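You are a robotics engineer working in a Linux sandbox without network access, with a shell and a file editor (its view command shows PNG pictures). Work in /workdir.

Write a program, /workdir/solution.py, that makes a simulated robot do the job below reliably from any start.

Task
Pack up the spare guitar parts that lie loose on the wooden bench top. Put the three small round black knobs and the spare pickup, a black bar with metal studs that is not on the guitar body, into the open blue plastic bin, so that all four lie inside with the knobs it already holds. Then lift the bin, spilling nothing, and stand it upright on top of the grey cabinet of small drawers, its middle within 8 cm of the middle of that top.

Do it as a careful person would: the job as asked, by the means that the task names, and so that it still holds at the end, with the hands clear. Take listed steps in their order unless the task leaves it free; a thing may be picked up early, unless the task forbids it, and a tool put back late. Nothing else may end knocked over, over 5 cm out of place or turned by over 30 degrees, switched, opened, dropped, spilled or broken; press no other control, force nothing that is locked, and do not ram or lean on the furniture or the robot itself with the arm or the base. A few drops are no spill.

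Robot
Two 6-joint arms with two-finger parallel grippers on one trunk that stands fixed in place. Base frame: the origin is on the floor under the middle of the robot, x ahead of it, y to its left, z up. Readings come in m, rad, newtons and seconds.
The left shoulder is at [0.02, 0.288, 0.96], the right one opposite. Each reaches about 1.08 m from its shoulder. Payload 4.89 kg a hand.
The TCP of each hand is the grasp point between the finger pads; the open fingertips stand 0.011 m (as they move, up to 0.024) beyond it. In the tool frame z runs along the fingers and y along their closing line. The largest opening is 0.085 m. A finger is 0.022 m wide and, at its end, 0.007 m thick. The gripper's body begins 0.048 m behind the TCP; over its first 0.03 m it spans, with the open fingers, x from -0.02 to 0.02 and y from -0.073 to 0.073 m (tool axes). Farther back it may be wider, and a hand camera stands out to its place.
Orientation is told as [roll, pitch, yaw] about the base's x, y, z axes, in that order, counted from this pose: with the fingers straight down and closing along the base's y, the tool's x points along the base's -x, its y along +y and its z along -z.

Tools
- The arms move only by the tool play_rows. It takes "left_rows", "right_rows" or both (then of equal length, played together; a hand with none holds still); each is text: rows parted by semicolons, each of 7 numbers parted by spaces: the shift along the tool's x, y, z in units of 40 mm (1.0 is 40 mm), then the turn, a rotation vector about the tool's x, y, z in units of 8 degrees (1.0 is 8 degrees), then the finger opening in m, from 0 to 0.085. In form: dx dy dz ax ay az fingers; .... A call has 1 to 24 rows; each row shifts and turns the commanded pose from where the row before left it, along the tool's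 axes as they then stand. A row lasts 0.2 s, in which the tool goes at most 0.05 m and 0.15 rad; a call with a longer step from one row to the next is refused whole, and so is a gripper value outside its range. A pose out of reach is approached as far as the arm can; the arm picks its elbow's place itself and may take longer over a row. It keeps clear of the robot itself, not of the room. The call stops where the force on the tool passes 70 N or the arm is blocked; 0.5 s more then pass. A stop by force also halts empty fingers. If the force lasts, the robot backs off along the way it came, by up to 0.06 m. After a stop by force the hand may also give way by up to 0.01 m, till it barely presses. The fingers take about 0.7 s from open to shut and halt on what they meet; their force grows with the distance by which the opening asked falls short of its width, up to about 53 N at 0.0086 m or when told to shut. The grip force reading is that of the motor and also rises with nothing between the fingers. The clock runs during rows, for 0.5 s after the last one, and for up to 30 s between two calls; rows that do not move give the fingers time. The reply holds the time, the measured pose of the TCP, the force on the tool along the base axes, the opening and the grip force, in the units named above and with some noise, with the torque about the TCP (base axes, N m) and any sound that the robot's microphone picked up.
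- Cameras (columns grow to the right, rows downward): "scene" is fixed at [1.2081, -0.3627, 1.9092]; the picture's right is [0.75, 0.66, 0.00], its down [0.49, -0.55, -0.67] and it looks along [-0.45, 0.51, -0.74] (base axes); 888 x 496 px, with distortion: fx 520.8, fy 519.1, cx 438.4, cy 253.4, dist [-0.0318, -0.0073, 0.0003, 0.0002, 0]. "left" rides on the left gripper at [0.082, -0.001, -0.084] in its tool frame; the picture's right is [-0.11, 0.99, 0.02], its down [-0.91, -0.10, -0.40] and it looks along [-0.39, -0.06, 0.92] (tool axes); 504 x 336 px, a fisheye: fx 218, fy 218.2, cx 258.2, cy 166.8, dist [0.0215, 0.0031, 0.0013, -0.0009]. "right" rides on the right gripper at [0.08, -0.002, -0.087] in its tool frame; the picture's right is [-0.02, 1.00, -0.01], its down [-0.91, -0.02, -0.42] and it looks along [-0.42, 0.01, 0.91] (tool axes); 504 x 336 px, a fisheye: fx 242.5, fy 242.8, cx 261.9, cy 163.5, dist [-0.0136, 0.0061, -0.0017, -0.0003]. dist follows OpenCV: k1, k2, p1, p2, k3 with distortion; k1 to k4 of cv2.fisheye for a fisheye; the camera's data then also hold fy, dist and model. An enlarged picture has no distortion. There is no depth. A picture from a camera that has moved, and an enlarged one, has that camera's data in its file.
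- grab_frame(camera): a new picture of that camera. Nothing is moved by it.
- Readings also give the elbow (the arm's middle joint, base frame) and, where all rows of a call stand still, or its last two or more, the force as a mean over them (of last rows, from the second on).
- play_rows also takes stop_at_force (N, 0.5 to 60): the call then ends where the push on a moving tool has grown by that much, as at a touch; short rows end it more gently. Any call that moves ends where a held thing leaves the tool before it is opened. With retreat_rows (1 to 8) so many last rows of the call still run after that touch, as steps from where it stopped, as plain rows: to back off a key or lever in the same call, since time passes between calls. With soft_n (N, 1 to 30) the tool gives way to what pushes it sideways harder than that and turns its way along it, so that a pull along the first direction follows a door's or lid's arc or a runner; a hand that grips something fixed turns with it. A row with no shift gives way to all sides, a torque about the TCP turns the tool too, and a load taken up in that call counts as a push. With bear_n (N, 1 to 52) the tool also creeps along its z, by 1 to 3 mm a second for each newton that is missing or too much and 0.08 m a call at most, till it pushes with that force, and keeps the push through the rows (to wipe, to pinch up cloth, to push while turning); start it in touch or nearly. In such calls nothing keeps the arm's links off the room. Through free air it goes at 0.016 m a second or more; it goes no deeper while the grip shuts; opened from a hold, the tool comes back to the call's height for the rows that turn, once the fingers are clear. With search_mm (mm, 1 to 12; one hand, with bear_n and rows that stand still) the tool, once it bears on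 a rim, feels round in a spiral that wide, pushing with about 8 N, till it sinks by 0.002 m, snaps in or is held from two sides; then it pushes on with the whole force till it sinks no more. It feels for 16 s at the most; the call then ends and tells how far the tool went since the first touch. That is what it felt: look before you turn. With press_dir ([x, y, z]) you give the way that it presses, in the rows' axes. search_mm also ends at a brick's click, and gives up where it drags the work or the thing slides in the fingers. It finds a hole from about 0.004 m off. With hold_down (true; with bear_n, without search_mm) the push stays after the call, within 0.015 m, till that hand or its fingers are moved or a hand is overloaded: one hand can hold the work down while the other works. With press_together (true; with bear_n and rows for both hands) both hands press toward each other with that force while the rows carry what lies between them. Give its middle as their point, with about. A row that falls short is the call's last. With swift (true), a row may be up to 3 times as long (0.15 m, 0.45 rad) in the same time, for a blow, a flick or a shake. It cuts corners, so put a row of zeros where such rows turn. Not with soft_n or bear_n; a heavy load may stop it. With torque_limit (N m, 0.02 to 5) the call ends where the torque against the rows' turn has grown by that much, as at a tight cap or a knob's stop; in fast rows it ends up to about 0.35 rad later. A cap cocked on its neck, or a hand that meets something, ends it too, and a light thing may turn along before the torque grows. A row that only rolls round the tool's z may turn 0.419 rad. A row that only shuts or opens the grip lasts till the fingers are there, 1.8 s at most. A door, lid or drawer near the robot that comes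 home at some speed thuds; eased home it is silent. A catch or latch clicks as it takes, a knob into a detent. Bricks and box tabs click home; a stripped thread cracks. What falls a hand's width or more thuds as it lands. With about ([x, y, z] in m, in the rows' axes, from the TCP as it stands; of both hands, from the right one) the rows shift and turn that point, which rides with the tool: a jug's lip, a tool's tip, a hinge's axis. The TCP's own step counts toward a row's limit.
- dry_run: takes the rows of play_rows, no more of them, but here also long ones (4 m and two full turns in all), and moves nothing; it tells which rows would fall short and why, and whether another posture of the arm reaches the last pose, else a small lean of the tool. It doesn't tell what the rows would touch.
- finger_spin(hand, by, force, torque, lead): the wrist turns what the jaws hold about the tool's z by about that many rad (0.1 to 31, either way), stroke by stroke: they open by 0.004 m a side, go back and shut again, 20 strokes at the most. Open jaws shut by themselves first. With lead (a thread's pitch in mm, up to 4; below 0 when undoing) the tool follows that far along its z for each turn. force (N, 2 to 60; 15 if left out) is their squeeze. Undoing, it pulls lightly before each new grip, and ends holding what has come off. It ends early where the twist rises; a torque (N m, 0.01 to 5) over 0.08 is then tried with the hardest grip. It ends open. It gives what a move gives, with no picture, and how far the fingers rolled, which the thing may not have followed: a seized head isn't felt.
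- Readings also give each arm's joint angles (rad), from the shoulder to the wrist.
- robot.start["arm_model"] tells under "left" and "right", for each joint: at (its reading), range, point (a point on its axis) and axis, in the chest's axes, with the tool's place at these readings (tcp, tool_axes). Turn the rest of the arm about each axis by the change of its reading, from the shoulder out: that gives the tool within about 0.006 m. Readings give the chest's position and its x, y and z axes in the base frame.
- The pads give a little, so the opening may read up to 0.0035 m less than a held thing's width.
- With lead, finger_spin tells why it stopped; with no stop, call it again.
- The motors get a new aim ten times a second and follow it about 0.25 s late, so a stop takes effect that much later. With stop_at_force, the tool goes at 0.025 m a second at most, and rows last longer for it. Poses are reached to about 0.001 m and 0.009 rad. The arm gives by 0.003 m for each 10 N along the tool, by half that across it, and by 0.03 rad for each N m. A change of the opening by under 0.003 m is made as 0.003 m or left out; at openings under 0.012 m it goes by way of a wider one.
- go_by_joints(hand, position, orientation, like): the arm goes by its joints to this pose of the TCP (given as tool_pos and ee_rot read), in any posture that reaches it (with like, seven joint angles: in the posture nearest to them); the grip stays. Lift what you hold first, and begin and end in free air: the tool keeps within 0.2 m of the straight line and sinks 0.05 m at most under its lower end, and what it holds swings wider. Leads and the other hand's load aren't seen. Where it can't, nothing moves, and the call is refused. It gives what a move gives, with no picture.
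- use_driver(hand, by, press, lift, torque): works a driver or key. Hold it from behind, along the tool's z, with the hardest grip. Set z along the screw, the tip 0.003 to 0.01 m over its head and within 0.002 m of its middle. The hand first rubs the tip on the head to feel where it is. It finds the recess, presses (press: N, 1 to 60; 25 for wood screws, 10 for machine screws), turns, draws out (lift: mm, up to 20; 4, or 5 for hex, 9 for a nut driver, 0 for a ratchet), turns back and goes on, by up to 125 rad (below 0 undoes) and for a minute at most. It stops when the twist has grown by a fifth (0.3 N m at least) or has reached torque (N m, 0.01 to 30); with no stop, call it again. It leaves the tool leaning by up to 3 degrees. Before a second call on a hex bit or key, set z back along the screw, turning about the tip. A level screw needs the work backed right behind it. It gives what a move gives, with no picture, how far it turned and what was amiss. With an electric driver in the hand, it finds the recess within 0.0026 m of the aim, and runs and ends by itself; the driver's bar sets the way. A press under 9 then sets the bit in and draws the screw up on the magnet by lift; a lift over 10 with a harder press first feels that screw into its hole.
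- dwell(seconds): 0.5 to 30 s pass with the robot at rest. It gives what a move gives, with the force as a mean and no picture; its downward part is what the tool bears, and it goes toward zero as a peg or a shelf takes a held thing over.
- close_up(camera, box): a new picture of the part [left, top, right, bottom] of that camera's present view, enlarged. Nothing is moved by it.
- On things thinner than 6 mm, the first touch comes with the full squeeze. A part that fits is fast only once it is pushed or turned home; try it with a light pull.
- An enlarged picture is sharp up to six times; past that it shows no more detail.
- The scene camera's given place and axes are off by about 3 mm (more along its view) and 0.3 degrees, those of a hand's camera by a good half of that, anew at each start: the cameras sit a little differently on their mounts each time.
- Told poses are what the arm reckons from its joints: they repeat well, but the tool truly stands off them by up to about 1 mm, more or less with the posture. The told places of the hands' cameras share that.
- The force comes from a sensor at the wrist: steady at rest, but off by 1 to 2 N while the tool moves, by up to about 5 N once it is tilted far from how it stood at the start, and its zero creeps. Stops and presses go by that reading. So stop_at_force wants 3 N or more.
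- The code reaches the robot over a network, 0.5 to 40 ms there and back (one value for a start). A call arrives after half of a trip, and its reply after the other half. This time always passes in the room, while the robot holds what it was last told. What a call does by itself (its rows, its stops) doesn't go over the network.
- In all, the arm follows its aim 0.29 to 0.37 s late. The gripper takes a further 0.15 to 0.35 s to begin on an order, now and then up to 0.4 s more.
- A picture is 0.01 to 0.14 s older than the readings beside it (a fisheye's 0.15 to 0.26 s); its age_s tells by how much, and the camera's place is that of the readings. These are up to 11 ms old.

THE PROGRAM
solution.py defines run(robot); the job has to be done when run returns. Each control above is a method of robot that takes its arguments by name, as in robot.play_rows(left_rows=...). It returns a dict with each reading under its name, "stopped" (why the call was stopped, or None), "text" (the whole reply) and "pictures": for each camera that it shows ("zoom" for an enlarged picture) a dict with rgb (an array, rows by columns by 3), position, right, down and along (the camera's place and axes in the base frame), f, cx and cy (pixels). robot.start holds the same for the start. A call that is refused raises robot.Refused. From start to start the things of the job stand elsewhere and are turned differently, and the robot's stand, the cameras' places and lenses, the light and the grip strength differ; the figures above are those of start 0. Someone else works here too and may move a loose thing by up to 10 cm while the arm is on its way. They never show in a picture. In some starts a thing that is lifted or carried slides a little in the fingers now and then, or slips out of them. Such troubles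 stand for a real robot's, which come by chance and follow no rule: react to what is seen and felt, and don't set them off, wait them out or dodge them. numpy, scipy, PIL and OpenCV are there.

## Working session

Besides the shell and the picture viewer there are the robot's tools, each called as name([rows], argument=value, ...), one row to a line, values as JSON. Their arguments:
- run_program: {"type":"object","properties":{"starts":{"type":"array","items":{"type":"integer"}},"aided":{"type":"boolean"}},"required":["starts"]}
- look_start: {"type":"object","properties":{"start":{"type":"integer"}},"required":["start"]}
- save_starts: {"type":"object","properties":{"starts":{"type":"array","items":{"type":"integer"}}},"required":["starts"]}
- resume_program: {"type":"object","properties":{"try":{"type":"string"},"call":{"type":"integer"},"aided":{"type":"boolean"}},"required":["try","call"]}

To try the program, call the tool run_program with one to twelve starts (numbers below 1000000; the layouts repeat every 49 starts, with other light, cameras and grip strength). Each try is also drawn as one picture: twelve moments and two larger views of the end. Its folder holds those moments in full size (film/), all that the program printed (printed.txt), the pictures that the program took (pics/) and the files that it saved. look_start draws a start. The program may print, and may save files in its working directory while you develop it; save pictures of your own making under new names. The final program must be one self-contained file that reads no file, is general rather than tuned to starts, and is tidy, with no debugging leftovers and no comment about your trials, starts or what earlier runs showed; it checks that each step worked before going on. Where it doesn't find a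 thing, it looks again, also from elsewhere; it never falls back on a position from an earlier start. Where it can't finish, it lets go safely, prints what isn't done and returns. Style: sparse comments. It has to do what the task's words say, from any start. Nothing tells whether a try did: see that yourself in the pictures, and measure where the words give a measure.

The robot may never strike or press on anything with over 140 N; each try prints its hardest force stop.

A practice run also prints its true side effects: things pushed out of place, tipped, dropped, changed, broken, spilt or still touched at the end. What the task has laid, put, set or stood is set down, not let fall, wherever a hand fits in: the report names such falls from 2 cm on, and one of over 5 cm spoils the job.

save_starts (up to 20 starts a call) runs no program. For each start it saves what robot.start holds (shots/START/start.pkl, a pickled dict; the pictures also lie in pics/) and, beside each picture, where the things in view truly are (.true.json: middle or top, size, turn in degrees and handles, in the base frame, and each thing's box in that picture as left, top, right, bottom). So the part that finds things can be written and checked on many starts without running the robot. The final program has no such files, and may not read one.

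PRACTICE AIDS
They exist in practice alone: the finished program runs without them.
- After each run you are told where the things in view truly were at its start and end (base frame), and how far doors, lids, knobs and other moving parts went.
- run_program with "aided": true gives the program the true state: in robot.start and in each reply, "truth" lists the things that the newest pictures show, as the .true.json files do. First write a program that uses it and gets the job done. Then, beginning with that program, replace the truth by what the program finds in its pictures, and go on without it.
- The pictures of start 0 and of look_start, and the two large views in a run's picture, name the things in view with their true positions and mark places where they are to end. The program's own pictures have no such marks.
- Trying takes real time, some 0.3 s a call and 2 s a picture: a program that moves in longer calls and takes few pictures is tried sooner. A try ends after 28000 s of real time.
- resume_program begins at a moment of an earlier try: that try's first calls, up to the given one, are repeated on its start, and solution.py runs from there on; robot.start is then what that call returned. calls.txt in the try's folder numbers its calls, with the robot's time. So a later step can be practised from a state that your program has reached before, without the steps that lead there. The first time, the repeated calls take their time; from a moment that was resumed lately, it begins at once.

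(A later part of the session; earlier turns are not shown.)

```bash
cd /workdir && cat dev/trace.py dev/rec.py dev/lib.py dev/v.py why.sh build.sh dev/ed.py; ls runs/011_start2; nproc
```

```text
LOG=[]
def log(*a): LOG.append(' '.join(str(x) for x in a))
def fmt(x):
    if isinstance(x,Body): return 'B(%s y%.1f s%.3f)'%(x.foot.round(4),wrap(x.yaw)/DEG,x.scale)+(' t%s'%(x.angles[1:]/DEG).round(1) if x.angles[1:].any() else '')
    if isinstance(x,np.ndarray): return ('%s%s'%(x[:3].round(4),(wrap(x[3:])/DEG).round(0))) if x.shape==(6,) else str(x.round(3)) if x.size<5 else '.'
    if isinstance(x,(float,np.floating)): return '%.5g'%x
    if isinstance(x,(tuple,list)): return '('+' '.join(fmt(y) for y in x[:8])+')'
    if isinstance(x,Arm): return x.name
    return str(x) if isinstance(x,(str,int,bool,np.bool_,type(None))) else '.'
def traced(owner,name,rec,args=True):
    f=owner[name] if isinstance(owner,dict) else getattr(owner,name)
    def g(*a,**k):
        old=rec.tag; rec.tag=old+'/'+name; t=time.process_time()
        try: r=f(*a,**k)
        except Exception as e: log('%5.0f p%d'%(rec.state['clock'],len(rec.pics)),rec.tag,'!!',e); raise
        else: log('%5.0f p%d'%(rec.state['clock'],len(rec.pics)),rec.tag,fmt(a) if args else '','->',fmt(r),'cpu %.1f'%(time.process_time()-t) if time.process_time()-t>2 else ''); return r
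        finally: rec.tag=old
    if isinstance(owner,dict): owner[name]=g
    else: setattr(owner,name,g)
def run(robot):
    rec=Rec(robot)
    for n in vars(Job).copy():
        if callable(getattr(Job,n)) and n not in('__init__','work','next_step','use','scene','look_at','overviews','holds','parts_in','lay_out','find_part','in_reach','forget','follow_leads'): traced(Job,n,rec)
    for n in('feel_down','grip','upward_force'): traced(Arm,n,rec)
    for n in('plan_shelving','fit_cabinet'): traced(globals(),n,rec,False)
    job=Job(rec); f=Job.refit_bin
    def refit(s,views,*a):
        r=f(s,views,*a); log('        bin',fmt(s.bin),'overlap %.2f share %.2f'%(blue_overlap(views,s.bin),fit_bin(views,s.bin,[0,1,3],(0.004,))[1]),err(s.bin,true_bin(rec.truth)) if rec.truth and named(rec.truth,'knob bin') else ''); return r
    Job.refit_bin=refit
    try: job.work()
    finally: rec.save(); open('log.txt','w').write('\n'.join(LOG)+'\n')

# ---- development only
import pickle, time
np.set_printoptions(suppress=True,linewidth=200,precision=4)
def named(th,n): return [t for t in th if t['name']==n]
def true_bin(th):
    b=named(th,'knob bin')[0]
    h=np.array(b['handles'][0])-b['centre']
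    return Body.upright([*b['centre'][:2],b['foot_top_z'][0]],np.arctan2(h[1],h[0]),b['size'][1]/0.2487)
def true_cab(th):
    c=named(th,'parts cabinet top')[0]; k=c['size'][0]/0.41
    return Body.upright(np.array(c['top'])-UP*k*0.317,c['yaw']*DEG,k)
def err(a,b): return '%s yaw %.1f s %.3f'%(((a.foot-b.foot)*1000).round(1),wrap(a.yaw-b.yaw)/DEG,a.scale-b.scale)
class Rec:
    def __init__(s,robot):
        s.r=robot; s.start=robot.start; s.Refused=robot.Refused; s.pics=[]; s.tag=''; s.truth=robot.start.get('truth')
        s.state={k:v for k,v in robot.start.items() if k not in('pictures','text','truth','arm_model')}
    def __getattr__(s,n):
        def f(**k):
            r=getattr(s.r,n)(**k)
            if r.get('truth') is not None: s.truth=r['truth']
            s.state.update({a:v for a,v in r.items() if a not in('pictures','text','truth')})
            extra={a:v for a,v in r.items() if a not in s.start and 'joints allow' not in a and 'mean' not in a}
            if r.get('stopped') or (extra and n not in('grab_frame','close_up')): log('   [%.0f]'%s.state['clock'],n,(r.get('stopped') or '')[:100],{a:v for a,v in extra.items() if not a.startswith('stop')})
            for c,p in (r.get('pictures') or {}).items():
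                p=dict(p); p['rgb']=cv2.imencode('.jpg',p['rgb'],[cv2.IMWRITE_JPEG_QUALITY,97,cv2.IMWRITE_JPEG_SAMPLING_FACTOR,cv2.IMWRITE_JPEG_SAMPLING_FACTOR_444])[1]
                p.update(name=s.tag,cam=k.get('camera'),zoom=c=='zoom',truth=r.get('truth'),state=dict(s.state)); s.pics.append(p)
            return r
        return f
    def save(s): pickle.dump(s.pics,open('pics.pkl','wb'))
import glob,pickle,json,time,sys,types
sys.path.insert(0,'/workdir/dev')
from show import tile
_src=''.join(open(f).read() for f in sorted(glob.glob('/workdir/src/*.py')))
open('/tmp/sol.py','w').write(_src); sys.path.insert(0,'/tmp'); sys.dont_write_bytecode=True
from sol import *
import sol
np.set_printoptions(suppress=True,linewidth=200)
def load(s):
    d=pickle.load(open(f'/workdir/shots/{s}/start.pkl','rb'))
    return d,json.load(open(f'/workdir/shots/{s}/pics/000_scene.true.json'))['things']
def named(th,n): return [t for t in th if t['name']==n]
def true_bin(th):
    b=named(th,'knob bin')[0]
    h=np.array(b['handles'][0])-b['centre']
    return Body.upright([*b['centre'][:2],b['foot_top_z'][0]],np.arctan2(h[1],h[0]),b['size'][1]/0.2487)
def true_cab(th):
    c=named(th,'parts cabinet top')[0]; k=c['size'][0]/0.41
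    return Body.upright(np.array(c['top'])-UP*k*0.317,c['yaw']*DEG,k)
def err(a,b): return '%s yaw %.1f s %.3f'%(((a.foot-b.foot)*1000).round(1),wrap(a.yaw-b.yaw)/DEG,a.scale-b.scale)
def tpose(d,h):
    r=d[h+'_ee_rot']; return np.array([*d[h+'_tool_pos'],r[2],-r[1],r[0]])
def hview(pic,d,h):
    f=finger_points(d[h+'_width']); p=tpose(d,h)
    return View(pic,[tool_to_world(p,c) for c in (f,f*[1,-1,1],combinations([-0.02,0.02],[-0.04,0.04],[-0.048,-0.08]))])
def start_views(d): return [View(d['pictures']['scene'])]+[hview(d['pictures'][h],d,h) for h in('left','right')]
def rpics(run):
    P=pickle.load(open(f'/workdir/runs/{run}/pics.pkl','rb'))
    for p in P: p['rgb']=cv2.imdecode(p['rgb'],1)
    return P
def pview(p): return View(p) if p['cam']=='scene' else hview(p,p['state'],p['cam'])
def show(ims,cols=4,k=1.0):
    im=tile([np.clip(i,0,255).astype(np.uint8) for i in ims],cols)
    if k!=1: im=cv2.resize(im,None,fx=k,fy=k,interpolation=cv2.INTER_AREA)
    cv2.imwrite('/workdir/view/t.png',im[:,:,::-1])
RUNS=[(int(r.split('start')[1]),r.split('/')[-1]) for r in sorted(glob.glob('/workdir/runs/00[67]_*')) if r[-7:]!='_start6']
def fake_arms(d,B):
    rob=types.SimpleNamespace(start=d); A=[Arm(rob,n) for n in('left','right')]
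    for a in A: a.keep_shoulder_off(B,0.003)
    for a,o in(A,A[::-1]): a.other_hand=o.rest_pose
    return A
def true_parts(th,z,k):
    return [Part(kind,Body.upright([*t['centre'][:2],z],t['yaw']*DEG,k),2) for kind,n in(('knob','control knob'),('pickup','spare pickup')) for t in named(th,n)]
from lib import *
import re
P=rpics(sys.argv[1]); ims=[]
for i,p in enumerate(P):
    if re.search(sys.argv[2],'%d:%s:%s:%s'%(i,p['name'],p['cam'],'z' if p['zoom'] else 'w')):
        im=p['rgb'].copy()
        if im.shape[1]>504: im=cv2.resize(im,(504,int(504*im.shape[0]/im.shape[1])),interpolation=cv2.INTER_AREA)
        cv2.putText(im,f"{i} {p['name'][-22:]}",(5,20),0,0.7,(255,255,0),2); ims.append(im)
show(ims[:int(sys.argv[5]) if len(sys.argv)>5 else 16],int(sys.argv[3]),float(sys.argv[4]))
#!/bin/sh
for r in /workdir/runs/$1; do echo "== $r"; grep '!!\|\[[0-9]*\] [a-z]' $r/log.txt | grep -v 'changed by as much.*{}\|/pack !!' | cut -c1-${2:-240} | head -${3:-12}; done
#!/bin/sh
cd /workdir
if [ "$1" = final ]; then cat src/*.py > solution.py; else cat src/*.py dev/rec.py dev/trace.py $1 > solution.py; fi
python -c "import ast;ast.parse(open('solution.py').read())" && wc -l solution.py
class F:
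    def __init__(s,p): s.p='/workdir/'+p; s.s=open(s.p).read()
    def __enter__(s): return s
    def __exit__(s,t,*a):
        if t is None: open(s.p,'w').write(s.s)
    def r(s,a,b):
        assert a in s.s,a; s.s=s.s.replace(a,b)
    def between(s,a,b,new):
        i=s.s.index(a); j=s.s.index(b,i) if b else len(s.s); s.s=s.s[:i]+new+s.s[j:]
calls.txt
film
film.png
log.txt
pics
pics.pkl
printed.txt
solution.py
2
```

```bash
cd /workdir && grep -v '\] play_rows  {}\|\] dwell  {}' runs/011_start2/log.txt | cut -c1-230 | sed -n 1,90p
```

```text
   [17] play_rows stopped in row 19 (left hand): the force on the tool changed by as much as was asked; the commanded  {}
   17 p5 /find_bench/feel_bench/feel_down (left [0.4943 0.0273 0.8439][0. 0. 0.]) -> 0.063014 
   19 p5 /find_bench/feel_bench (.) -> 0.88318 
   34 p7 /find_bench/measure_bin/refit_bin (. (.) (0 1 3 6)) -> 0.008003 
        bin B([ 0.8437 -0.2088  0.8832] y-47.8 s0.975) overlap 0.92 share 0.96 [-1.3 -0.8  1.2] yaw -0.5 s -0.010
   34 p7 /find_bench/measure_bin (. (0 1 3 6)) -> 0 
   34 p7 /find_bench (.) -> None 
   51 p9 /find_cabinet/fit_cabinet  -> (B([1.0148 0.6575 0.8832] y-44.5 s0.975) 0.88072) 
   52 p12 /find_cabinet/fit_cabinet  -> (B([1.0154 0.6551 0.8832] y-43.9 s0.992) 0.97536) 
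   52 p12 /find_cabinet (.) -> None 
   57 p14 /pack/survey/scan (. [0.58  0.367 0.883] 0.44 0.27) -> ((pickup B([0.5363 0.165  0.8832] y7.0 s0.975) 1.9004) (pickup B([0.4849 0.1537 0.8832] y32.5 s0.975) 0.75489) (pickup B([0.6498 0.1795 0.8832] y134.5 s0.975) 0.7060
   63 p16 /pack/survey/scan (. [0.782 0.173 0.883] 0.44 0.27) -> ((pickup B([0.5334 0.1639 0.8832] y7.5 s0.975) 1.7169) (pickup B([0.6386 0.1872 0.8832] y134.5 s0.975) 0.673) (knob B([0.5766 0.1679 0.8832] y0.0 s0.975) 1.1316) (kn
   68 p18 /pack/survey/scan (. [0.386 0.165 0.883] 0.44 0.27) -> ((pickup B([0.5377 0.164  0.8832] y7.5 s0.975) 1.9991) (pickup B([0.657  0.1854 0.8832] y134.5 s0.975) 0.72587) (pickup B([0.3743 0.3767 0.8832] y42.3 s0.975) 0.6639
   72 p20 /pack/survey/scan (. [ 0.588 -0.029  0.883] 0.44 0.27) -> ((pickup B([0.5358 0.1649 0.8832] y7.0 s0.975) 1.7947) (pickup B([ 0.3515 -0.0173  0.8832] y135.5 s0.975) 0.68645) (pickup B([0.6465 0.1967 0.8832] y134.5 s0.975)
   86 p22 /pack/survey/scan (. [ 0.789 -0.223  0.883] 0.44 0.27) -> ((pickup B([ 1.0343 -0.134   0.8832] y136.5 s0.975) 0.72884) (knob B([ 0.5583 -0.2194  0.8832] y0.0 s0.975) 0.66713)) 
   86 p22 /pack/survey (.) -> None cpu 4.8
  101 p24 /pack/scan (. [0.441 0.121 0.883] 0.3 0.13 [-0. -0. -1.]) -> ((pickup B([0.5408 0.1672 0.8832] y7.0 s0.975) 2.113) (knob B([0.4075 0.1622 0.8832] y0.0 s0.975) 2.3357) (knob B([0.443  0.1227 0.8832] y0.0 s0.975) 2.1776) (
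  101 p24 /pack/transfer_for (. (knob B([0.443  0.1227 0.8832] y0.0 s0.975) 2.1776) B([ 0.8437 -0.2088  0.8832] y-47.8 s0.975) .) -> ((0.54419 [0.4417 0.119  0.9101][70. 12.  0.]) right) cpu 2.8
  123 p26 /pack/pick/feel_down (right [0.4417 0.119  0.9101][70. 12.  0.]) -> -0.00030739 
  125 p26 /pack/pick/grip (right 0) -> 0.0229 
  127 p26 /pack/pick (. (knob B([0.443  0.1227 0.8832] y0.0 s0.975) 2.1776) [0.4417 0.119  0.9101][70. 12.  0.]) -> None 
  132 p27 /pack/put_in_bin/refit_bin (. (.)) -> 0.0036735 
        bin B([ 0.8447 -0.2071  0.8832] y-47.1 s0.975) overlap 0.97 share 0.96 [-0.3  0.9  1.2] yaw 0.2 s -0.010
  140 p27 /pack/put_in_bin/feel_down (right [ 0.803  -0.1391  0.9158][103.  24.   0.]) -> -0.00030966 
  141 p27 /pack/put_in_bin/grip (right 0.028959) -> 0.0292 
  144 p27 /pack/put_in_bin (. knob .) -> None 
  144 p27 /pack (. knob) -> None cpu 8.8
  148 p29 /confirm/measure_bin/refit_bin (. (.) (0 1 3)) -> 0.0035796 
        bin B([ 0.8437 -0.2089  0.8832] y-47.7 s0.975) overlap 0.92 share 1.00 [-1.3 -0.9  1.2] yaw -0.4 s -0.010
  148 p29 /confirm/measure_bin (.) -> 0.000646 
  148 p29 /confirm (.) -> None 
  163 p31 /pack/scan (. [0.407 0.162 0.883] 0.3 0.13 [-0. -0. -1.]) -> ((pickup B([0.5353 0.1649 0.8832] y6.8 s0.975) 1.8849) (knob B([0.407  0.163  0.8832] y0.0 s0.975) 1.8212)) 
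  163 p31 /pack/transfer_for (. (knob B([0.407  0.163  0.8832] y0.0 s0.975) 1.8212) B([ 0.8437 -0.2089  0.8832] y-47.7 s0.975) .) -> ((1.1075 [0.407  0.163  0.9084][50.  0.  0.]) right) cpu 3.6
  185 p33 /pack/pick/feel_down (right [0.407  0.163  0.9084][50.  0.  0.]) -> -0.00014001 
   [187] play_rows stopped in row 2 (right hand): the force on the tool passed its limit at 129 N (the readings are fro {}
  187 p33 /pack/pick/grip (right 0) -> 0.0189 
  189 p33 /pack/pick (. (knob B([0.407  0.163  0.8832] y0.0 s0.975) 1.8212) [0.407  0.163  0.9084][50.  0.  0.]) -> None 
  196 p34 /pack/put_in_bin/refit_bin (. (.)) -> 0.0029169 
        bin B([ 0.8466 -0.2083  0.8832] y-47.7 s0.975) overlap 0.93 share 1.00 [ 1.6 -0.3  1.2] yaw -0.4 s -0.010
   [204] play_rows stopped in row 5 (right hand): the force on the tool changed by as much as was asked; the commanded  {}
  204 p34 /pack/put_in_bin/feel_down (right [ 0.8069 -0.1665  0.9148][-93. -12.  -6.]) -> 0.0054752 
  206 p34 /pack/put_in_bin/grip (right 0.028959) -> 0.0292 
  209 p34 /pack/put_in_bin (. knob .) -> None 
  209 p34 /pack (. knob) -> None cpu 4.8
  212 p36 /confirm/measure_bin/refit_bin (. (.) (0 1 3)) -> 0.0013177 
        bin B([ 0.8465 -0.2089  0.8832] y-48.0 s0.975) overlap 0.92 share 1.00 [ 1.5 -0.9  1.2] yaw -0.7 s -0.010
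  212 p36 /confirm/measure_bin (.) -> 0.000452 
  212 p36 /confirm (.) -> None 
  224 p38 /pack/scan (. [0.455 0.409 0.883] 0.3 0.13 [-0. -0. -1.]) -> ((pickup B([0.493  0.4114 0.8832] y176.5 s0.975) 0.74874) (pickup B([0.53   0.3744 0.8832] y10.2 s0.975) 0.96656) (knob B([0.5295 0.3332 0.8832] y0.0 s0.975) 1
  228 p40 /pack/scan (. [0.498 0.163 0.883] 0.3 0.13 [-0. -0. -1.]) -> ((pickup B([0.5387 0.1667 0.8832] y7.5 s0.975) 2.1778) (knob B([0.5383 0.1524 0.8832] y0.0 s0.975) 0.9059)) 
  231 p42 /pack/scan (. [0.594 0.27  0.883] 0.3 0.13 [-0. -0. -1.]) -> ((pickup B([0.5358 0.1647 0.8832] y7.0 s0.975) 1.8403) (pickup B([0.6486 0.183  0.8832] y134.5 s0.975) 0.73346) (pickup B([0.5518 0.3445 0.8832] y-2.5 s0.975) 
  234 p44 /pack/scan (. [0.577 0.168 0.883] 0.3 0.13 [-0. -0. -1.]) -> ((pickup B([0.5359 0.1665 0.8832] y7.5 s0.975) 2.0553) (pickup B([0.6494 0.1912 0.8832] y134.5 s0.975) 0.70349) (knob B([0.5932 0.2805 0.8832] y0.0 s0.975) 1.0
  237 p46 /pack/scan (. [0.577 0.168 0.883] 0.3 0.13 [ 0.24  0.07 -1.  ]) -> ((pickup B([0.5384 0.1665 0.8832] y7.0 s0.975) 2.2957) (knob B([0.5974 0.2825 0.8832] y0.0 s0.975) 0.76012) (knob B([0.5392 0.1524 0.8832] y0.0 s0.975) 0
  241 p48 /pack/scan (. [0.593 0.281 0.883] 0.3 0.13 [-0. -0. -1.]) -> ((pickup B([0.5357 0.1664 0.8832] y3.5 s0.975) 1.5873) (pickup B([0.6487 0.1819 0.8832] y134.5 s0.975) 0.72917) (pickup B([0.5511 0.3439 0.8832] y-1.5 s0.975) 
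  244 p50 /pack/scan (. [0.593 0.281 0.883] 0.3 0.13 [ 0.226  0.107 -1.   ]) -> ((pickup B([0.5387 0.1667 0.8832] y4.5 s0.975) 1.6218) (pickup B([0.6539 0.1852 0.8832] y134.1 s0.975) 0.68971) (knob B([0.4881 0.3805 0.8832] y0.0 s0
  248 p52 /pack/scan (. [0.488 0.381 0.883] 0.3 0.13 [-0. -0. -1.]) -> ((pickup B([0.5574 0.3377 0.8832] y95.0 s0.975) 1.0522) (pickup B([0.5276 0.3739 0.8832] y7.5 s0.975) 0.94728) (pickup B([0.5981 0.3082 0.8832] y11.7 s0.975) 0
  251 p54 /pack/survey/scan (. [0.453 0.364 0.883] 0.44 0.27) -> ((pickup B([0.5373 0.1645 0.8832] y7.5 s0.975) 1.656) (pickup B([0.6557 0.1786 0.8832] y134.5 s0.975) 0.6503) (pickup B([0.6677 0.5361 0.8832] y44.5 s0.975) 0.66174)
  255 p56 /pack/survey/scan (. [0.655 0.17  0.883] 0.44 0.27) -> ((pickup B([0.5353 0.1662 0.8832] y7.5 s0.975) 2.0292) (pickup B([0.6453 0.1888 0.8832] y134.5 s0.975) 0.73655) (knob B([0.589  0.2788 0.8832] y0.0 s0.975) 1.0472) (
  260 p58 /pack/survey/scan (. [0.259 0.163 0.883] 0.44 0.27) -> ((pickup B([0.5394 0.167  0.8832] y7.0 s0.975) 1.4824) (pickup B([0.2097 0.1192 0.8832] y136.2 s0.975) 0.77523) (knob B([0.4954 0.1635 0.8832] y0.0 s0.975) 1.0265) (
  266 p60 /pack/survey/scan (. [ 0.856 -0.024  0.883] 0.44 0.27) -> ((knob B([ 0.8824 -0.0076  0.8832] y0.0 s0.975) 0.60889)) 
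  271 p62 /pack/survey/scan (. [ 0.461 -0.031  0.883] 0.44 0.27) -> ((pickup B([0.5375 0.165  0.8832] y7.0 s0.975) 1.8507) (knob B([0.5305 0.151  0.8832] y0.0 s0.975) 0.75311)) 
  282 p64 /pack/survey/scan (. [ 0.662 -0.226  0.883] 0.44 0.27) -> ((knob B([ 0.4773 -0.1404  0.8832] y0.0 s0.975) 0.62509)) 
  288 p66 /pack/survey/scan (. [ 0.864 -0.42   0.883] 0.44 0.27) -> ((knob B([ 0.6146 -0.2787  0.8832] y0.0 s0.975) 0.64894)) 
  288 p66 /pack/survey (.) -> None cpu 5.3
  301 p68 /pack/scan (. [0.457 0.413 0.883] 0.3 0.13 [-0. -0. -1.]) -> ((pickup B([0.493  0.4121 0.8832] y177.1 s0.975) 0.81256) (pickup B([0.5295 0.3745 0.8832] y10.0 s0.975) 0.92941) (knob B([0.529  0.3335 0.8832] y0.0 s0.975) 1
  304 p70 /pack/scan (. [0.589 0.279 0.883] 0.3 0.13 [-0. -0. -1.]) -> ((pickup B([0.5358 0.1647 0.8832] y6.6 s0.975) 1.828) (pickup B([0.6491 0.1827 0.8832] y134.5 s0.975) 0.74306) (pickup B([0.519  0.376  0.8832] y-3.1 s0.975) 0
  308 p72 /pack/scan (. [0.589 0.279 0.883] 0.3 0.13 [ 0.226  0.107 -1.   ]) -> ((pickup B([0.5385 0.165  0.8832] y6.3 s0.975) 1.6665) (pickup B([0.6545 0.1852 0.8832] y134.5 s0.975) 0.67441) (knob B([0.5256 0.3447 0.8832] y0.0 s0
  311 p74 /pack/scan (. [0.52  0.344 0.883] 0.3 0.13 [-0. -0. -1.]) -> ((pickup B([0.5966 0.3097 0.8832] y9.6 s0.975) 0.90878) (pickup B([0.5616 0.3417 0.8832] y7.0 s0.975) 0.8671) (knob B([0.4578 0.4128 0.8832] y0.0 s0.975) 1.567
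  314 p76 /pack/scan (. [0.458 0.413 0.883] 0.3 0.13 [-0. -0. -1.]) -> ((pickup B([0.5643 0.3408 0.8832] y12.3 s0.975) 0.85753) (pickup B([0.493  0.4112 0.8832] y175.7 s0.975) 0.73424) (pickup B([0.5298 0.3743 0.8832] y10.0 s0.975
  317 p78 /pack/scan (. [0.561 0.306 0.883] 0.3 0.13 [-0. -0. -1.]) -> ((pickup B([0.5363 0.168  0.8832] y1.7 s0.975) 1.1178) (pickup B([0.5945 0.3096 0.8832] y7.0 s0.975) 0.85826) (pickup B([0.5178 0.3786 0.8832] y94.0 s0.975) 0.
  320 p80 /pack/scan (. [0.615 0.298 0.883] 0.3 0.13 [-0. -0. -1.]) -> ((pickup B([0.538  0.1688 0.8832] y-0.4 s0.975) 0.86385) (pickup B([0.582  0.3251 0.8832] y138.3 s0.975) 0.7918) (knob B([0.5163 0.3425 0.8832] y0.0 s0.975) 1.
  325 p82 /pack/survey/scan (. [0.708 0.369 0.883] 0.44 0.27) -> ((pickup B([0.643  0.179  0.8832] y134.5 s0.975) 0.72325) (pickup B([0.5017 0.3912 0.8832] y142.5 s0.975) 0.76513) (pickup B([0.5377 0.1667 0.8832] y2.9 s0.975) 0.61
  330 p84 /pack/survey/scan (. [0.909 0.175 0.883] 0.44 0.27) -> ((knob B([0.805  0.3744 0.8832] y0.0 s0.975) 0.75621) (knob B([0.8185 0.3751 0.8832] y0.0 s0.975) 0.61675)) 
  334 p86 /pack/survey/scan (. [0.513 0.168 0.883] 0.44 0.27) -> ((pickup B([0.5369 0.1637 0.8832] y7.0 s0.975) 1.9228) (pickup B([0.6519 0.1864 0.8832] y135.1 s0.975) 0.70827) (pickup B([0.2519 0.0826 0.8832] y136.0 s0.975) 0.678
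  339 p88 /pack/survey/scan (. [ 0.715 -0.027  0.883] 0.44 0.27) -> ((pickup B([0.5375 0.1648 0.8832] y7.0 s0.975) 1.5063) (knob B([0.5444 0.1531 0.8832] y0.0 s0.975) 0.78999) (knob B([0.8844 0.0004 0.8832] y0.0 s0.975) 0.65385)) 
  355 p90 /pack/survey/scan (. [ 0.917 -0.221  0.883] 0.44 0.27) -> ((pickup B([ 1.0322 -0.1365  0.8832] y137.2 s0.975) 0.70994)) 
  355 p90 /pack/survey (.) -> None cpu 4.8
  369 p92 /pack/scan (. [0.459 0.413 0.883] 0.3 0.13 [-0. -0. -1.]) -> ((pickup B([0.4937 0.4127 0.8832] y178.0 s0.975) 0.80214) (pickup B([0.5302 0.3745 0.8832] y10.6 s0.975) 0.86345) (knob B([0.5294 0.3335 0.8832] y0.0 s0.975) 1
  372 p94 /pack/scan (. [0.529 0.334 0.883] 0.3 0.13 [-0. -0. -1.]) -> ((pickup B([0.5969 0.3102 0.8832] y8.5 s0.975) 0.9483) (knob B([0.4587 0.4129 0.8832] y0.0 s0.975) 1.4193) (knob B([0.4874 0.3755 0.8832] y0.0 s0.975) 1.0256) 
  375 p96 /pack/scan (. [0.459 0.413 0.883] 0.3 0.13 [-0. -0. -1.]) -> ((pickup B([0.4934 0.412  0.8832] y177.1 s0.975) 0.82153) (pickup B([0.5302 0.3745 0.8832] y10.2 s0.975) 0.86204) (knob B([0.5294 0.3334 0.8832] y0.0 s0.975) 1
  378 p98 /pack/scan (. [0.487 0.376 0.883] 0.3 0.13 [-0. -0. -1.]) -> ((pickup B([0.5639 0.3374 0.8832] y3.5 s0.975) 0.84079) (pickup B([0.5947 0.3029 0.8832] y93.9 s0.975) 0.92889) (pickup B([0.4654 0.4007 0.8832] y127.5 s0.975)
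  380 p100 /pack/scan (. [0.529 0.333 0.883] 0.3 0.13 [-0. -0. -1.]) -> ((pickup B([0.5964 0.3099 0.8832] y9.1 s0.975) 0.94299) (knob B([0.4582 0.4125 0.8832] y0.0 s0.975) 1.4869) (knob B([0.4879 0.3749 0.8832] y0.0 s0.975) 1.1614
  384 p102 /pack/scan (. [0.529 0.333 0.883] 0.3 0.13 [ 0.212  0.133 -1.   ]) -> ((knob B([0.4575 0.412  0.8832] y0.0 s0.975) 2.1115) (knob B([0.5632 0.308  0.8832] y0.0 s0.975) 0.99324) (knob B([0.6005 0.2722 0.8832] y0.0 s0.975)
  388 p104 /pack/scan (. [0.458 0.412 0.883] 0.3 0.13 [-0. -0. -1.]) -> ((pickup B([0.493  0.4115 0.8832] y176.5 s0.975) 0.74463) (pickup B([0.5295 0.3745 0.8832] y10.0 s0.975) 0.84863) (knob B([0.529  0.3332 0.8832] y0.0 s0.975) 
  391 p106 /pack/survey/scan (. [0.58  0.367 0.883] 0.44 0.27) -> ((pickup B([0.5363 0.1648 0.8832] y7.5 s0.975) 1.8939) (pickup B([0.6503 0.1795 0.8832] y134.5 s0.975) 0.70469) (pickup B([0.5404 0.3623 0.8832] y137.4 s0.975) 0.72
  397 p108 /pack/survey/scan (. [0.782 0.173 0.883] 0.44 0.27) -> ((pickup B([0.5334 0.1639 0.8832] y7.5 s0.975) 1.7589) (pickup B([0.6381 0.188  0.8832] y135.1 s0.975) 0.66933) (knob B([0.5766 0.1704 0.8832] y0.0 s0.975) 1.1162) 
  402 p110 /pack/survey/scan (. [0.386 0.165 0.883] 0.44 0.27) -> ((pickup B([0.5382 0.1639 0.8832] y7.5 s0.975) 1.9168) (pickup B([0.657  0.1854 0.8832] y134.5 s0.975) 0.7542) (pickup B([0.3743 0.3777 0.8832] y42.3 s0.975) 0.6868
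  406 p112 /pack/survey/scan (. [ 0.588 -0.029  0.883] 0.44 0.27) -> ((pickup B([0.5358 0.1649 0.8832] y7.5 s0.975) 1.7913) (pickup B([0.6473 0.1962 0.8832] y134.5 s0.975) 0.64302) (knob B([0.5338 0.1531 0.8832] y0.0 s0.975) 0.755
  420 p114 /pack/survey/scan (. [ 0.789 -0.223  0.883] 0.44 0.27) -> ((pickup B([ 1.0341 -0.134   0.8832] y137.0 s0.975) 0.71699) (knob B([ 0.5579 -0.2195  0.8832] y0.0 s0.975) 0.68736)) 
  420 p114 /pack/survey (.) -> None cpu 4.3
```

```bash
cd /workdir && grep -n '' runs/011_start2/calls.txt | awk -F: '$1>80 && $1<112' | cut -c1-200; cat runs/011_start2/printed.txt | head -20; grep -v '\] play_rows  {}\|\] dwell  {}' runs/011_start7/log.txt | cut -c1-200 | sed -n 15,140p | grep -v survey
```

```text
81:81 148.1 s close_up
82:82 153.9 s play_rows
83:83 156.6 s play_rows
84:84 161.9 s play_rows
85:85 162.9 s dwell
86:86 162.9 s grab_frame
87:87 162.9 s close_up
88:88 172.1 s play_rows
89:89 177.6 s play_rows
90:90 179.3 s play_rows
91:91 180.3 s dwell
92:92 180.3 s grab_frame
93:93 180.3 s close_up
94:94 182.3 s play_rows
95:95 185.4 s play_rows
96:96 187.2 s play_rows
97:97 189.3 s play_rows
98:98 195.0 s play_rows
99:99 196.0 s dwell
100:100 196.0 s grab_frame
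101:101 196.9 s play_rows
102:102 202.4 s play_rows
103:103 204.2 s play_rows
104:104 205.7 s play_rows
105:105 208.6 s play_rows
106:106 211.1 s play_rows
107:107 212.1 s dwell
108:108 212.1 s grab_frame
109:109 212.1 s close_up
110:110 217.9 s play_rows
111:111 218.8 s play_rows
Setback: no loose knob was found.
Setback: no loose knob was found.
Setback: no loose knob was found.
Setback: no loose knob was found.
Setback: no loose knob was found.
Setback: no loose knob was found.
   88 p26 /pack/scan (. [0.334 0.054 0.887] 0.3 0.13 [-0. -0. -1.]) -> ((pickup B([0.2596 0.0039 0.8866] y132.3 s0.982) 0.77593) (knob B([0.3253 0.0521 0.8866] y0.0 s0.982) 1.3367) (knob B([ 0.4023 -0
   96 p28 /pack/scan (. [0.334 0.054 0.887] 0.3 0.13 [ 0.247  0.04  -1.   ]) -> ((knob B([0.3293 0.0538 0.8866] y0.0 s0.982) 1.9382) (knob B([ 0.4061 -0.0619  0.8866] y0.0 s0.982) 1.2099) (knob B([0.2
   96 p28 /pack/transfer_for (. (knob B([0.3293 0.0538 0.8866] y0.0 s0.982) 1.9382) B([ 0.6067 -0.1719  0.8866] y-154.1 s0.982) .) -> ((0.48981 [0.3318 0.0568 0.9135][ 50. -12.   0.]) right) 
  108 p30 /pack/pick/feel_down (right [0.3318 0.0568 0.9135][ 50. -12.   0.]) -> -0.00028064 
  109 p30 /pack/pick/grip (right 0) -> 0.0196 
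  112 p30 /pack/pick (. (knob B([0.3293 0.0538 0.8866] y0.0 s0.982) 1.9382) [0.3318 0.0568 0.9135][ 50. -12.   0.]) -> None 
  119 p31 /pack/put_in_bin/refit_bin (. (.)) -> 0.0053397 
        bin B([ 0.606  -0.1768  0.8866] y-154.2 s0.982) overlap 0.94 share 0.95 [ 1.  -1.8  0.6] yaw -0.2 s -0.011
  127 p31 /pack/put_in_bin/feel_down (right [ 0.6729 -0.1303  0.92  ][-124.  -18.    0.]) -> -0.00019049 
  129 p31 /pack/put_in_bin/grip (right 0.029121) -> 0.0296 
  132 p31 /pack/put_in_bin (. knob .) -> None 
  132 p31 /pack (. knob) -> None cpu 7.7
  135 p33 /confirm/measure_bin/refit_bin (. (.) (0 1 3)) -> 0.0024058 
        bin B([ 0.6054 -0.1786  0.8866] y-154.0 s0.982) overlap 0.92 share 1.00 [ 0.4 -3.6  0.6] yaw 0.1 s -0.011
  135 p33 /confirm/measure_bin (.) -> 0.000509 
  135 p33 /confirm (.) -> None 
  146 p35 /pack/scan (. [0.256 0.188 0.887] 0.3 0.13 [-0. -0. -1.]) -> ((knob B([0.2588 0.1923 0.8866] y0.0 s0.982) 1.7378)) 
  146 p35 /pack/transfer_for (. (knob B([0.2588 0.1923 0.8866] y0.0 s0.982) 1.7378) B([ 0.6054 -0.1786  0.8866] y-154.0 s0.982) .) -> ((0.66986 [0.2624 0.191  0.9135][-20. -12.   0.]) left) 
  155 p37 /pack/pick/feel_down (left [0.2624 0.191  0.9135][-20. -12.   0.]) -> 1.9356e-05 
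   [156] play_rows stopped in row 1 (left hand): the force on the tool passed its limit at 70 N (the readings are from  {}
  156 p37 /pack/pick/grip (left 0) -> 0.0196 
  159 p37 /pack/pick (. (knob B([0.2588 0.1923 0.8866] y0.0 s0.982) 1.7378) [0.2624 0.191  0.9135][-20. -12.   0.]) -> None 
  166 p38 /pack/put_in_bin/refit_bin (. (.)) -> 0.0024233 
        bin B([ 0.6047 -0.1767  0.8866] y-154.2 s0.982) overlap 0.96 share 1.00 [-0.3 -1.7  0.6] yaw -0.1 s -0.011
  174 p38 /pack/put_in_bin/feel_down (left [ 0.6861 -0.1618  0.9192][176. -24.   6.]) -> 9.7482e-06 
  174 p38 /pack/put_in_bin !! the knob slipped out of the fingers
  174 p38 /pack !! the knob slipped out of the fingers
  176 p38 /let_go/grip (left 0.038121) -> 0.038 
  178 p38 /let_go (.) -> None 
  195 p40 /confirm/measure_bin/refit_bin (. (.) (0 1 3)) -> 0.0055883 
        bin B([ 0.6067 -0.1718  0.8866] y-154.1 s0.982) overlap 0.91 share 0.99 [1.7 3.2 0.6] yaw -0.0 s -0.011
  195 p40 /confirm/measure_bin (.) -> 0 
  195 p40 /confirm !! the knob has not arrived in the bin
  196 p40 /let_go (.) -> None 
  200 p42 /pack/scan (. [ 0.402 -0.064  0.887] 0.3 0.13 [-0. -0. -1.]) -> ((knob B([ 0.4058 -0.0629  0.8866] y0.0 s0.982) 1.5994)) 
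  200 p42 /pack/transfer_for (. (knob B([ 0.4058 -0.0629  0.8866] y0.0 s0.982) 1.5994) B([ 0.6067 -0.1718  0.8866] y-154.1 s0.982) .) -> ((0.58593 [ 0.4092 -0.0609  0.9135][ 30. -12.   0.]) right) 
  204 p44 /pack/pick/refit_bin (. (. .)) -> 0.00286 
        bin B([ 0.6091 -0.172   0.8866] y-154.3 s0.982) overlap 0.77 share 0.41 [4.1 3.  0.6] yaw -0.2 s -0.011
  211 p46 /pack/pick/feel_down (right [ 0.4092 -0.0609  0.9135][ 30. -12.   0.]) -> 0.00011936 
  212 p46 /pack/pick/grip (right 0) -> 0.0196 
  215 p46 /pack/pick (. (knob B([ 0.4058 -0.0629  0.8866] y0.0 s0.982) 1.5994) [ 0.4092 -0.0609  0.9135][ 30. -12.   0.]) -> None 
  221 p47 /pack/put_in_bin/refit_bin (. (.)) -> 0.0071378 
        bin B([ 0.6034 -0.1758  0.8866] y-154.1 s0.982) overlap 0.94 share 1.00 [-1.6 -0.8  0.6] yaw -0.1 s -0.011
  229 p47 /pack/put_in_bin/feel_down (right [ 0.6828 -0.1592  0.9192][161. -24.  -6.]) -> 0.00030975 
  230 p47 /pack/put_in_bin/grip (right 0.029121) -> 0.0296 
  233 p47 /pack/put_in_bin (. knob .) -> None 
  233 p47 /pack (. knob) -> None cpu 2.4
  236 p49 /confirm/measure_bin/refit_bin (. (.) (0 1 3)) -> 0.0021804 
        bin B([ 0.6015 -0.1768  0.8866] y-154.1 s0.982) overlap 0.92 share 0.98 [-3.5 -1.8  0.6] yaw -0.1 s -0.011
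  236 p49 /confirm/measure_bin (.) -> 0.000594 
  236 p49 /confirm (.) -> None 
  240 p51 /pack/scan (. [0.576 0.087 0.887] 0.3 0.13 [-0. -0. -1.]) -> ((pickup B([0.5382 0.0575 0.8866] y39.5 s0.982) 1.9129) (pickup B([0.5857 0.1726 0.8866] y132.0 s0.982) 0.69551) (knob B([0.5501 
  250 p53 /pack/scan (. [0.576 0.087 0.887] 0.3 0.13 [ 0.247  0.037 -1.   ]) -> ((pickup B([0.5471 0.0606 0.8866] y39.5 s0.982) 2.04)) 
  262 p55 /pack/scan (. [0.551 0.253 0.887] 0.3 0.13 [-0. -0. -1.]) -> ((pickup B([0.553  0.2907 0.8866] y4.6 s0.982) 0.87707) (pickup B([0.52   0.3232 0.8866] y-0.2 s0.982) 0.65647) (pickup B([0.6047
  266 p57 /pack/scan (. [0.551 0.253 0.887] 0.3 0.13 [ 0.227  0.104 -1.   ]) -> ((pickup B([0.6042 0.1647 0.8866] y132.0 s0.982) 0.70193) (pickup B([0.5525 0.2912 0.8866] y-1.9 s0.982) 0.85061) (knob 
  269 p59 /pack/scan (. [0.483 0.326 0.887] 0.3 0.13 [-0. -0. -1.]) -> ((pickup B([0.5239 0.3214 0.8866] y-5.7 s0.982) 0.89953) (pickup B([0.5579 0.2874 0.8866] y-3.1 s0.982) 0.82209) (pickup B([0.480
  272 p61 /pack/scan (. [0.448 0.362 0.887] 0.3 0.13 [-0. -0. -1.]) -> ((pickup B([0.4912 0.3639 0.8866] y6.3 s0.982) 0.98386) (pickup B([0.5252 0.3224 0.8866] y-1.9 s0.982) 0.85564) (knob B([0.5237 0
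  275 p63 /pack/scan (. [0.558 0.249 0.887] 0.3 0.13 [-0. -0. -1.]) -> ((pickup B([0.6049 0.1627 0.8866] y132.0 s0.982) 0.685) (pickup B([0.5529 0.2901 0.8866] y-1.5 s0.982) 0.76859) (knob B([0.4829 0
  279 p65 /pack/scan (. [0.373 0.412 0.887] 0.3 0.13 [-0. -0. -1.]) -> ((pickup B([0.3907 0.4332 0.8866] y43.0 s0.982) 1.4067) (pickup B([0.4359 0.4759 0.8866] y44.1 s0.982) 1.3497) (knob B([0.4587 0.
  331 p81 /pack/scan (. [0.263 0.189 0.887] 0.3 0.13 [-0. -0. -1.]) -> ((knob B([0.2589 0.1926 0.8866] y0.0 s0.982) 2.3721)) 
  331 p81 /pack/transfer_for (. (knob B([0.2589 0.1926 0.8866] y0.0 s0.982) 2.3721) B([ 0.6015 -0.1768  0.8866] y-154.1 s0.982) .) -> ((1.1055 [0.2627 0.1919 0.9135][-10. -12.   0.]) left) 
  340 p83 /pack/pick/feel_down (left [0.2627 0.1919 0.9135][-10. -12.   0.]) -> -0.00023064 
  342 p83 /pack/pick/grip (left 0) -> 0.0196 
  345 p83 /pack/pick (. (knob B([0.2589 0.1926 0.8866] y0.0 s0.982) 2.3721) [0.2627 0.1919 0.9135][-10. -12.   0.]) -> None 
  349 p84 /pack/put_in_bin/refit_bin (. (.)) -> 0.013401 
        bin B([ 0.6135 -0.1804  0.8866] y-154.5 s0.982) overlap 0.81 share 0.49 [ 8.5 -5.4  0.6] yaw -0.4 s -0.011
  352 p85 /pack/put_in_bin/refit_bin (. (.)) -> 0.005005 
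        bin B([ 0.6114 -0.1761  0.8866] y-154.4 s0.982) overlap 0.86 share 0.87 [ 6.4 -1.1  0.6] yaw -0.3 s -0.011
  360 p85 /pack/put_in_bin/feel_down (left [ 0.6597 -0.1092  0.9241][-79. -18.  18.]) -> 0.00025556 
  361 p85 /pack/put_in_bin/grip (left 0.029121) -> 0.0296 
  364 p85 /pack/put_in_bin (. knob .) -> None 
  364 p85 /pack (. knob) -> None cpu 12.8
  378 p87 /confirm/measure_bin/refit_bin (. (.) (0 1 3)) -> 0.0069429 
        bin B([ 0.6069 -0.1719  0.8866] y-154.1 s0.982) overlap 0.91 share 0.98 [1.9 3.1 0.6] yaw -0.0 s -0.011
  378 p87 /confirm/measure_bin (.) -> 0.000472 
  378 p87 /confirm (.) -> None 
  382 p89 /pack/scan (. [0.548 0.059 0.887] 0.3 0.13 [-0. -0. -1.]) -> ((pickup B([0.5443 0.0641 0.8866] y39.6 s0.982) 2.1892) (knob B([0.5505 0.052  0.8866] y0.0 s0.982) 0.96609)) 
  382 p89 /pack/transfer_for (. (pickup B([0.5443 0.0641 0.8866] y39.6 s0.982) 2.1892) B([ 0.6069 -0.1719  0.8866] y-154.1 s0.982) .) -> ((2.2987 [0.5473 0.0666 0.9181][ 40. -12.   0.]) right) cpu 2.1
  387 p91 /pack/pick/refit_bin (. (. .)) -> 0.0031362 
        bin B([ 0.6061 -0.1736  0.8866] y-154.6 s0.982) overlap 0.83 share 0.57 [1.1 1.4 0.6] yaw -0.5 s -0.011
  393 p93 /pack/pick/feel_down (right [0.5473 0.0666 0.9181][ 40. -12.   0.]) -> -0.0001205 
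  395 p93 /pack/pick/grip (right 0) -> 0.0188 
  397 p93 /pack/pick (. (pickup B([0.5443 0.0641 0.8866] y39.6 s0.982) 2.1892) [0.5473 0.0666 0.9181][ 40. -12.   0.]) -> None 
  402 p94 /pack/put_in_bin/refit_bin (. (.)) -> 0.003514 
        bin B([ 0.6033 -0.1742  0.8866] y-154.2 s0.982) overlap 0.86 share 0.89 [-1.7  0.8  0.6] yaw -0.2 s -0.011
   [410] play_rows stopped in row 4 (right hand): the force on the tool changed by as much as was asked; the commanded  {}
  410 p94 /pack/put_in_bin/feel_down (right [ 0.6547 -0.1627  0.9295][116. -12. -12.]) -> 0.0032518 
  412 p94 /pack/put_in_bin/grip (right 0.027647) -> 0.028 
  414 p94 /pack/put_in_bin (. pickup .) -> None 
  414 p94 /pack (. pickup) -> None cpu 3.7
  418 p96 /confirm/measure_bin/refit_bin (. (.) (0 1 3)) -> 0.0020875 
        bin B([ 0.6015 -0.1738  0.8866] y-154.2 s0.982) overlap 0.88 share 0.98 [-3.5  1.2  0.6] yaw -0.1 s -0.011
  418 p96 /confirm/measure_bin (.) -> 0.002692 
  418 p96 /confirm (.) -> None 
  420 p98 /shelve_bin/measure_bin/refit_bin (. (.) (0 1 3)) -> 0.00029514 
        bin B([ 0.6013 -0.1738  0.8866] y-154.1 s0.982) overlap 0.88 share 0.98 [-3.7  1.2  0.6] yaw -0.1 s -0.011
  420 p98 /shelve_bin/measure_bin (.) -> 0 
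  420 p98 /shelve_bin/plan_shelving  -> (1.111 left [ 0.7095 -0.1213  1.0023][-64.  55.   0.] [0.8979 0.7265 1.3139][43. 55.  0.]) 
  420 p98 /shelve_bin/plan_shelving  -> (inf right None None) 
  438 p100 /shelve_bin/carry_bin/refit_bin (. (. .)) -> 0.0058272 
        bin B([ 0.6064 -0.1735  0.8866] y-154.5 s0.982) overlap 0.77 share 0.48 [1.4 1.5 0.6] yaw -0.4 s -0.011
  441 p100 /shelve_bin/carry_bin/feel_down (left [ 0.7095 -0.1213  1.0023][-64.  55.   0.]) -> -0.00056272 
  442 p100 /shelve_bin/carry_bin/upward_force (left) -> 0.2 
  444 p100 /shelve_bin/carry_bin/grip (left 0) -> 0.0032 
  447 p100 /shelve_bin/carry_bin/upward_force (left) -> -4.7 
   [461] play_rows stopped in row 11 (left hand): the force on the tool changed by as much as was asked; the commanded  {}
  461 p100 /shelve_bin/carry_bin/feel_down (left [0.8979 0.7265 1.2939][43. 55.  0.]) -> 0.021356 
  462 p100 /shelve_bin/carry_bin/grip (left 0.045) -> 0.0448 
  467 p100 /shelve_bin/carry_bin (. (1.111 left [ 0.7095 -0.1213  1.0023][-64.  55.   0.] [0.8979 0.7265 1.3139][43. 55.  0.]) 1.2383) -> None 
  467 p100 /shelve_bin (.) -> None cpu 2.4
  470 p104 /shelve_bin/stands_on/refit_bin !! the bin is not where it was last seen
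  473 p107 /shelve_bin/stands_on/spot_bin_again (.) -> None 
  473 p107 /shelve_bin/stands_on !! the bin is not where it was last seen
  473 p107 /shelve_bin !! the bin is not where it was last seen
  475 p107 /let_go (.) -> None 
```

```bash
cd /workdir/dev && python v.py 011_start2 '^(33|34|38|68|74|76|94|102):' 4 0.9; grep -v '\] play_rows  {}\|\] dwell  {}' ../runs/011_start7/log.txt | cut -c1-200 | tail -22; grep -n 'p38\|p76' ../runs/011_start2/log.txt | cut -c1-900
```

```text
  447 p100 /shelve_bin/carry_bin/upward_force (left) -> -4.7 
   [461] play_rows stopped in row 11 (left hand): the force on the tool changed by as much as was asked; the commanded  {}
  461 p100 /shelve_bin/carry_bin/feel_down (left [0.8979 0.7265 1.2939][43. 55.  0.]) -> 0.021356 
  462 p100 /shelve_bin/carry_bin/grip (left 0.045) -> 0.0448 
  467 p100 /shelve_bin/carry_bin (. (1.111 left [ 0.7095 -0.1213  1.0023][-64.  55.   0.] [0.8979 0.7265 1.3139][43. 55.  0.]) 1.2383) -> None 
  467 p100 /shelve_bin (.) -> None cpu 2.4
  470 p104 /shelve_bin/stands_on/refit_bin !! the bin is not where it was last seen
  473 p107 /shelve_bin/stands_on/spot_bin_again (.) -> None 
  473 p107 /shelve_bin/stands_on !! the bin is not where it was last seen
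  473 p107 /shelve_bin !! the bin is not where it was last seen
  475 p107 /let_go (.) -> None 
   [485] play_rows stopped in row 16 (left hand): the force on the tool passed its limit at 106 N (the readings are fro {}
  485 p107 /shelve_bin/measure_bin !! the left arm did not arrive (stopped in row 16 (left hand): the force on the tool passed its limit at 106 N (the readings are from after the stop); the commanded 
  485 p107 /shelve_bin !! the left arm did not arrive (stopped in row 16 (left hand): the force on the tool passed its limit at 106 N (the readings are from after the stop); the commanded pose is now 
  486 p107 /let_go (.) -> None 
  488 p107 /shelve_bin/measure_bin !! the left arm did not arrive (out of reach)
  488 p107 /shelve_bin !! the left arm did not arrive (out of reach)
  488 p107 /let_go (.) -> None 
   [490] play_rows stopped in row 5 (left hand): the force on the tool passed its limit at 71 N (the readings are from  {}
  490 p107 /shelve_bin/measure_bin !! the left arm did not arrive (stopped in row 5 (left hand): the force on the tool passed its limit at 71 N (the readings are from after the stop); the commanded po
  490 p107 /shelve_bin !! the left arm did not arrive (stopped in row 5 (left hand): the force on the tool passed its limit at 71 N (the readings are from after the stop); the commanded pose is now th
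  491 p107 /let_go (.) -> None 
62:  224 p38 /pack/scan (. [0.455 0.409 0.883] 0.3 0.13 [-0. -0. -1.]) -> ((pickup B([0.493  0.4114 0.8832] y176.5 s0.975) 0.74874) (pickup B([0.53   0.3744 0.8832] y10.2 s0.975) 0.96656) (knob B([0.5295 0.3332 0.8832] y0.0 s0.975) 1.0026) (knob B([0.333  0.3397 0.8832] y0.0 s0.975) 0.64433) (knob B([0.351  0.3579 0.8832] y0.0 s0.975) 0.63635)) 
123:  314 p76 /pack/scan (. [0.458 0.413 0.883] 0.3 0.13 [-0. -0. -1.]) -> ((pickup B([0.5643 0.3408 0.8832] y12.3 s0.975) 0.85753) (pickup B([0.493  0.4112 0.8832] y175.7 s0.975) 0.73424) (pickup B([0.5298 0.3743 0.8832] y10.0 s0.975) 0.8561) (knob B([0.3523 0.3593 0.8832] y0.0 s0.975) 0.65624)) 
643: 1166 p380 /pack/survey/scan (. [ 0.461 -0.031  0.883] 0.44 0.27) -> ((pickup B([0.537  0.165  0.8832] y7.5 s0.975) 1.8615) (knob B([0.5302 0.151  0.8832] y0.0 s0.975) 0.75875)) 
647: 1177 p382 /pack/survey/scan (. [ 0.662 -0.226  0.883] 0.44 0.27) -> ((pickup B([ 0.4487 -0.1122  0.8832] y135.5 s0.975) 0.67488) (knob B([ 0.5062 -0.1704  0.8832] y0.0 s0.975) 0.65817)) 
650: 1182 p384 /pack/survey/scan (. [ 0.864 -0.42   0.883] 0.44 0.27) -> ((knob B([ 0.6126 -0.2768  0.8832] y0.0 s0.975) 0.62109) (knob B([ 0.648  -0.3112  0.8832] y0.0 s0.975) 0.61844)) 
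651: 1182 p384 /pack/survey (.) -> None cpu 5.7
656: 1198 p386 /pack/scan (. [0.496 0.163 0.883] 0.3 0.13 [-0. -0. -1.]) -> ((pickup B([0.5391 0.1663 0.8832] y7.0 s0.975) 2.1729) (knob B([0.5391 0.1522 0.8832] y0.0 s0.975) 0.85733)) 
659: 1201 p388 /pack/scan (. [0.589 0.279 0.883] 0.3 0.13 [-0. -0. -1.]) -> ((pickup B([0.538  0.1697 0.8832] y-1.0 s0.975) 0.82461) (knob B([0.5533 0.31   0.8832] y0.0 s0.975) 0.99461) (knob B([0.5188 0.3443 0.8832] y0.0 s0.975) 0.99285) (knob B([0.593  0.2723 0.8832] y0.0 s0.975) 0.99119) (knob B([0.522  0.4093 0.8832] y0.0 s0.975) 0.79283) (knob B([0.5616 0.3762 0.8832] y0.0 s0.975) 0.72183) (knob B([0.4815 0.3762 0.8832] y0.0 s0.975) 0.84536) (knob B([0.6241 0.2095 0.8832] y0.0 s0.975) 0.6295)) 
```

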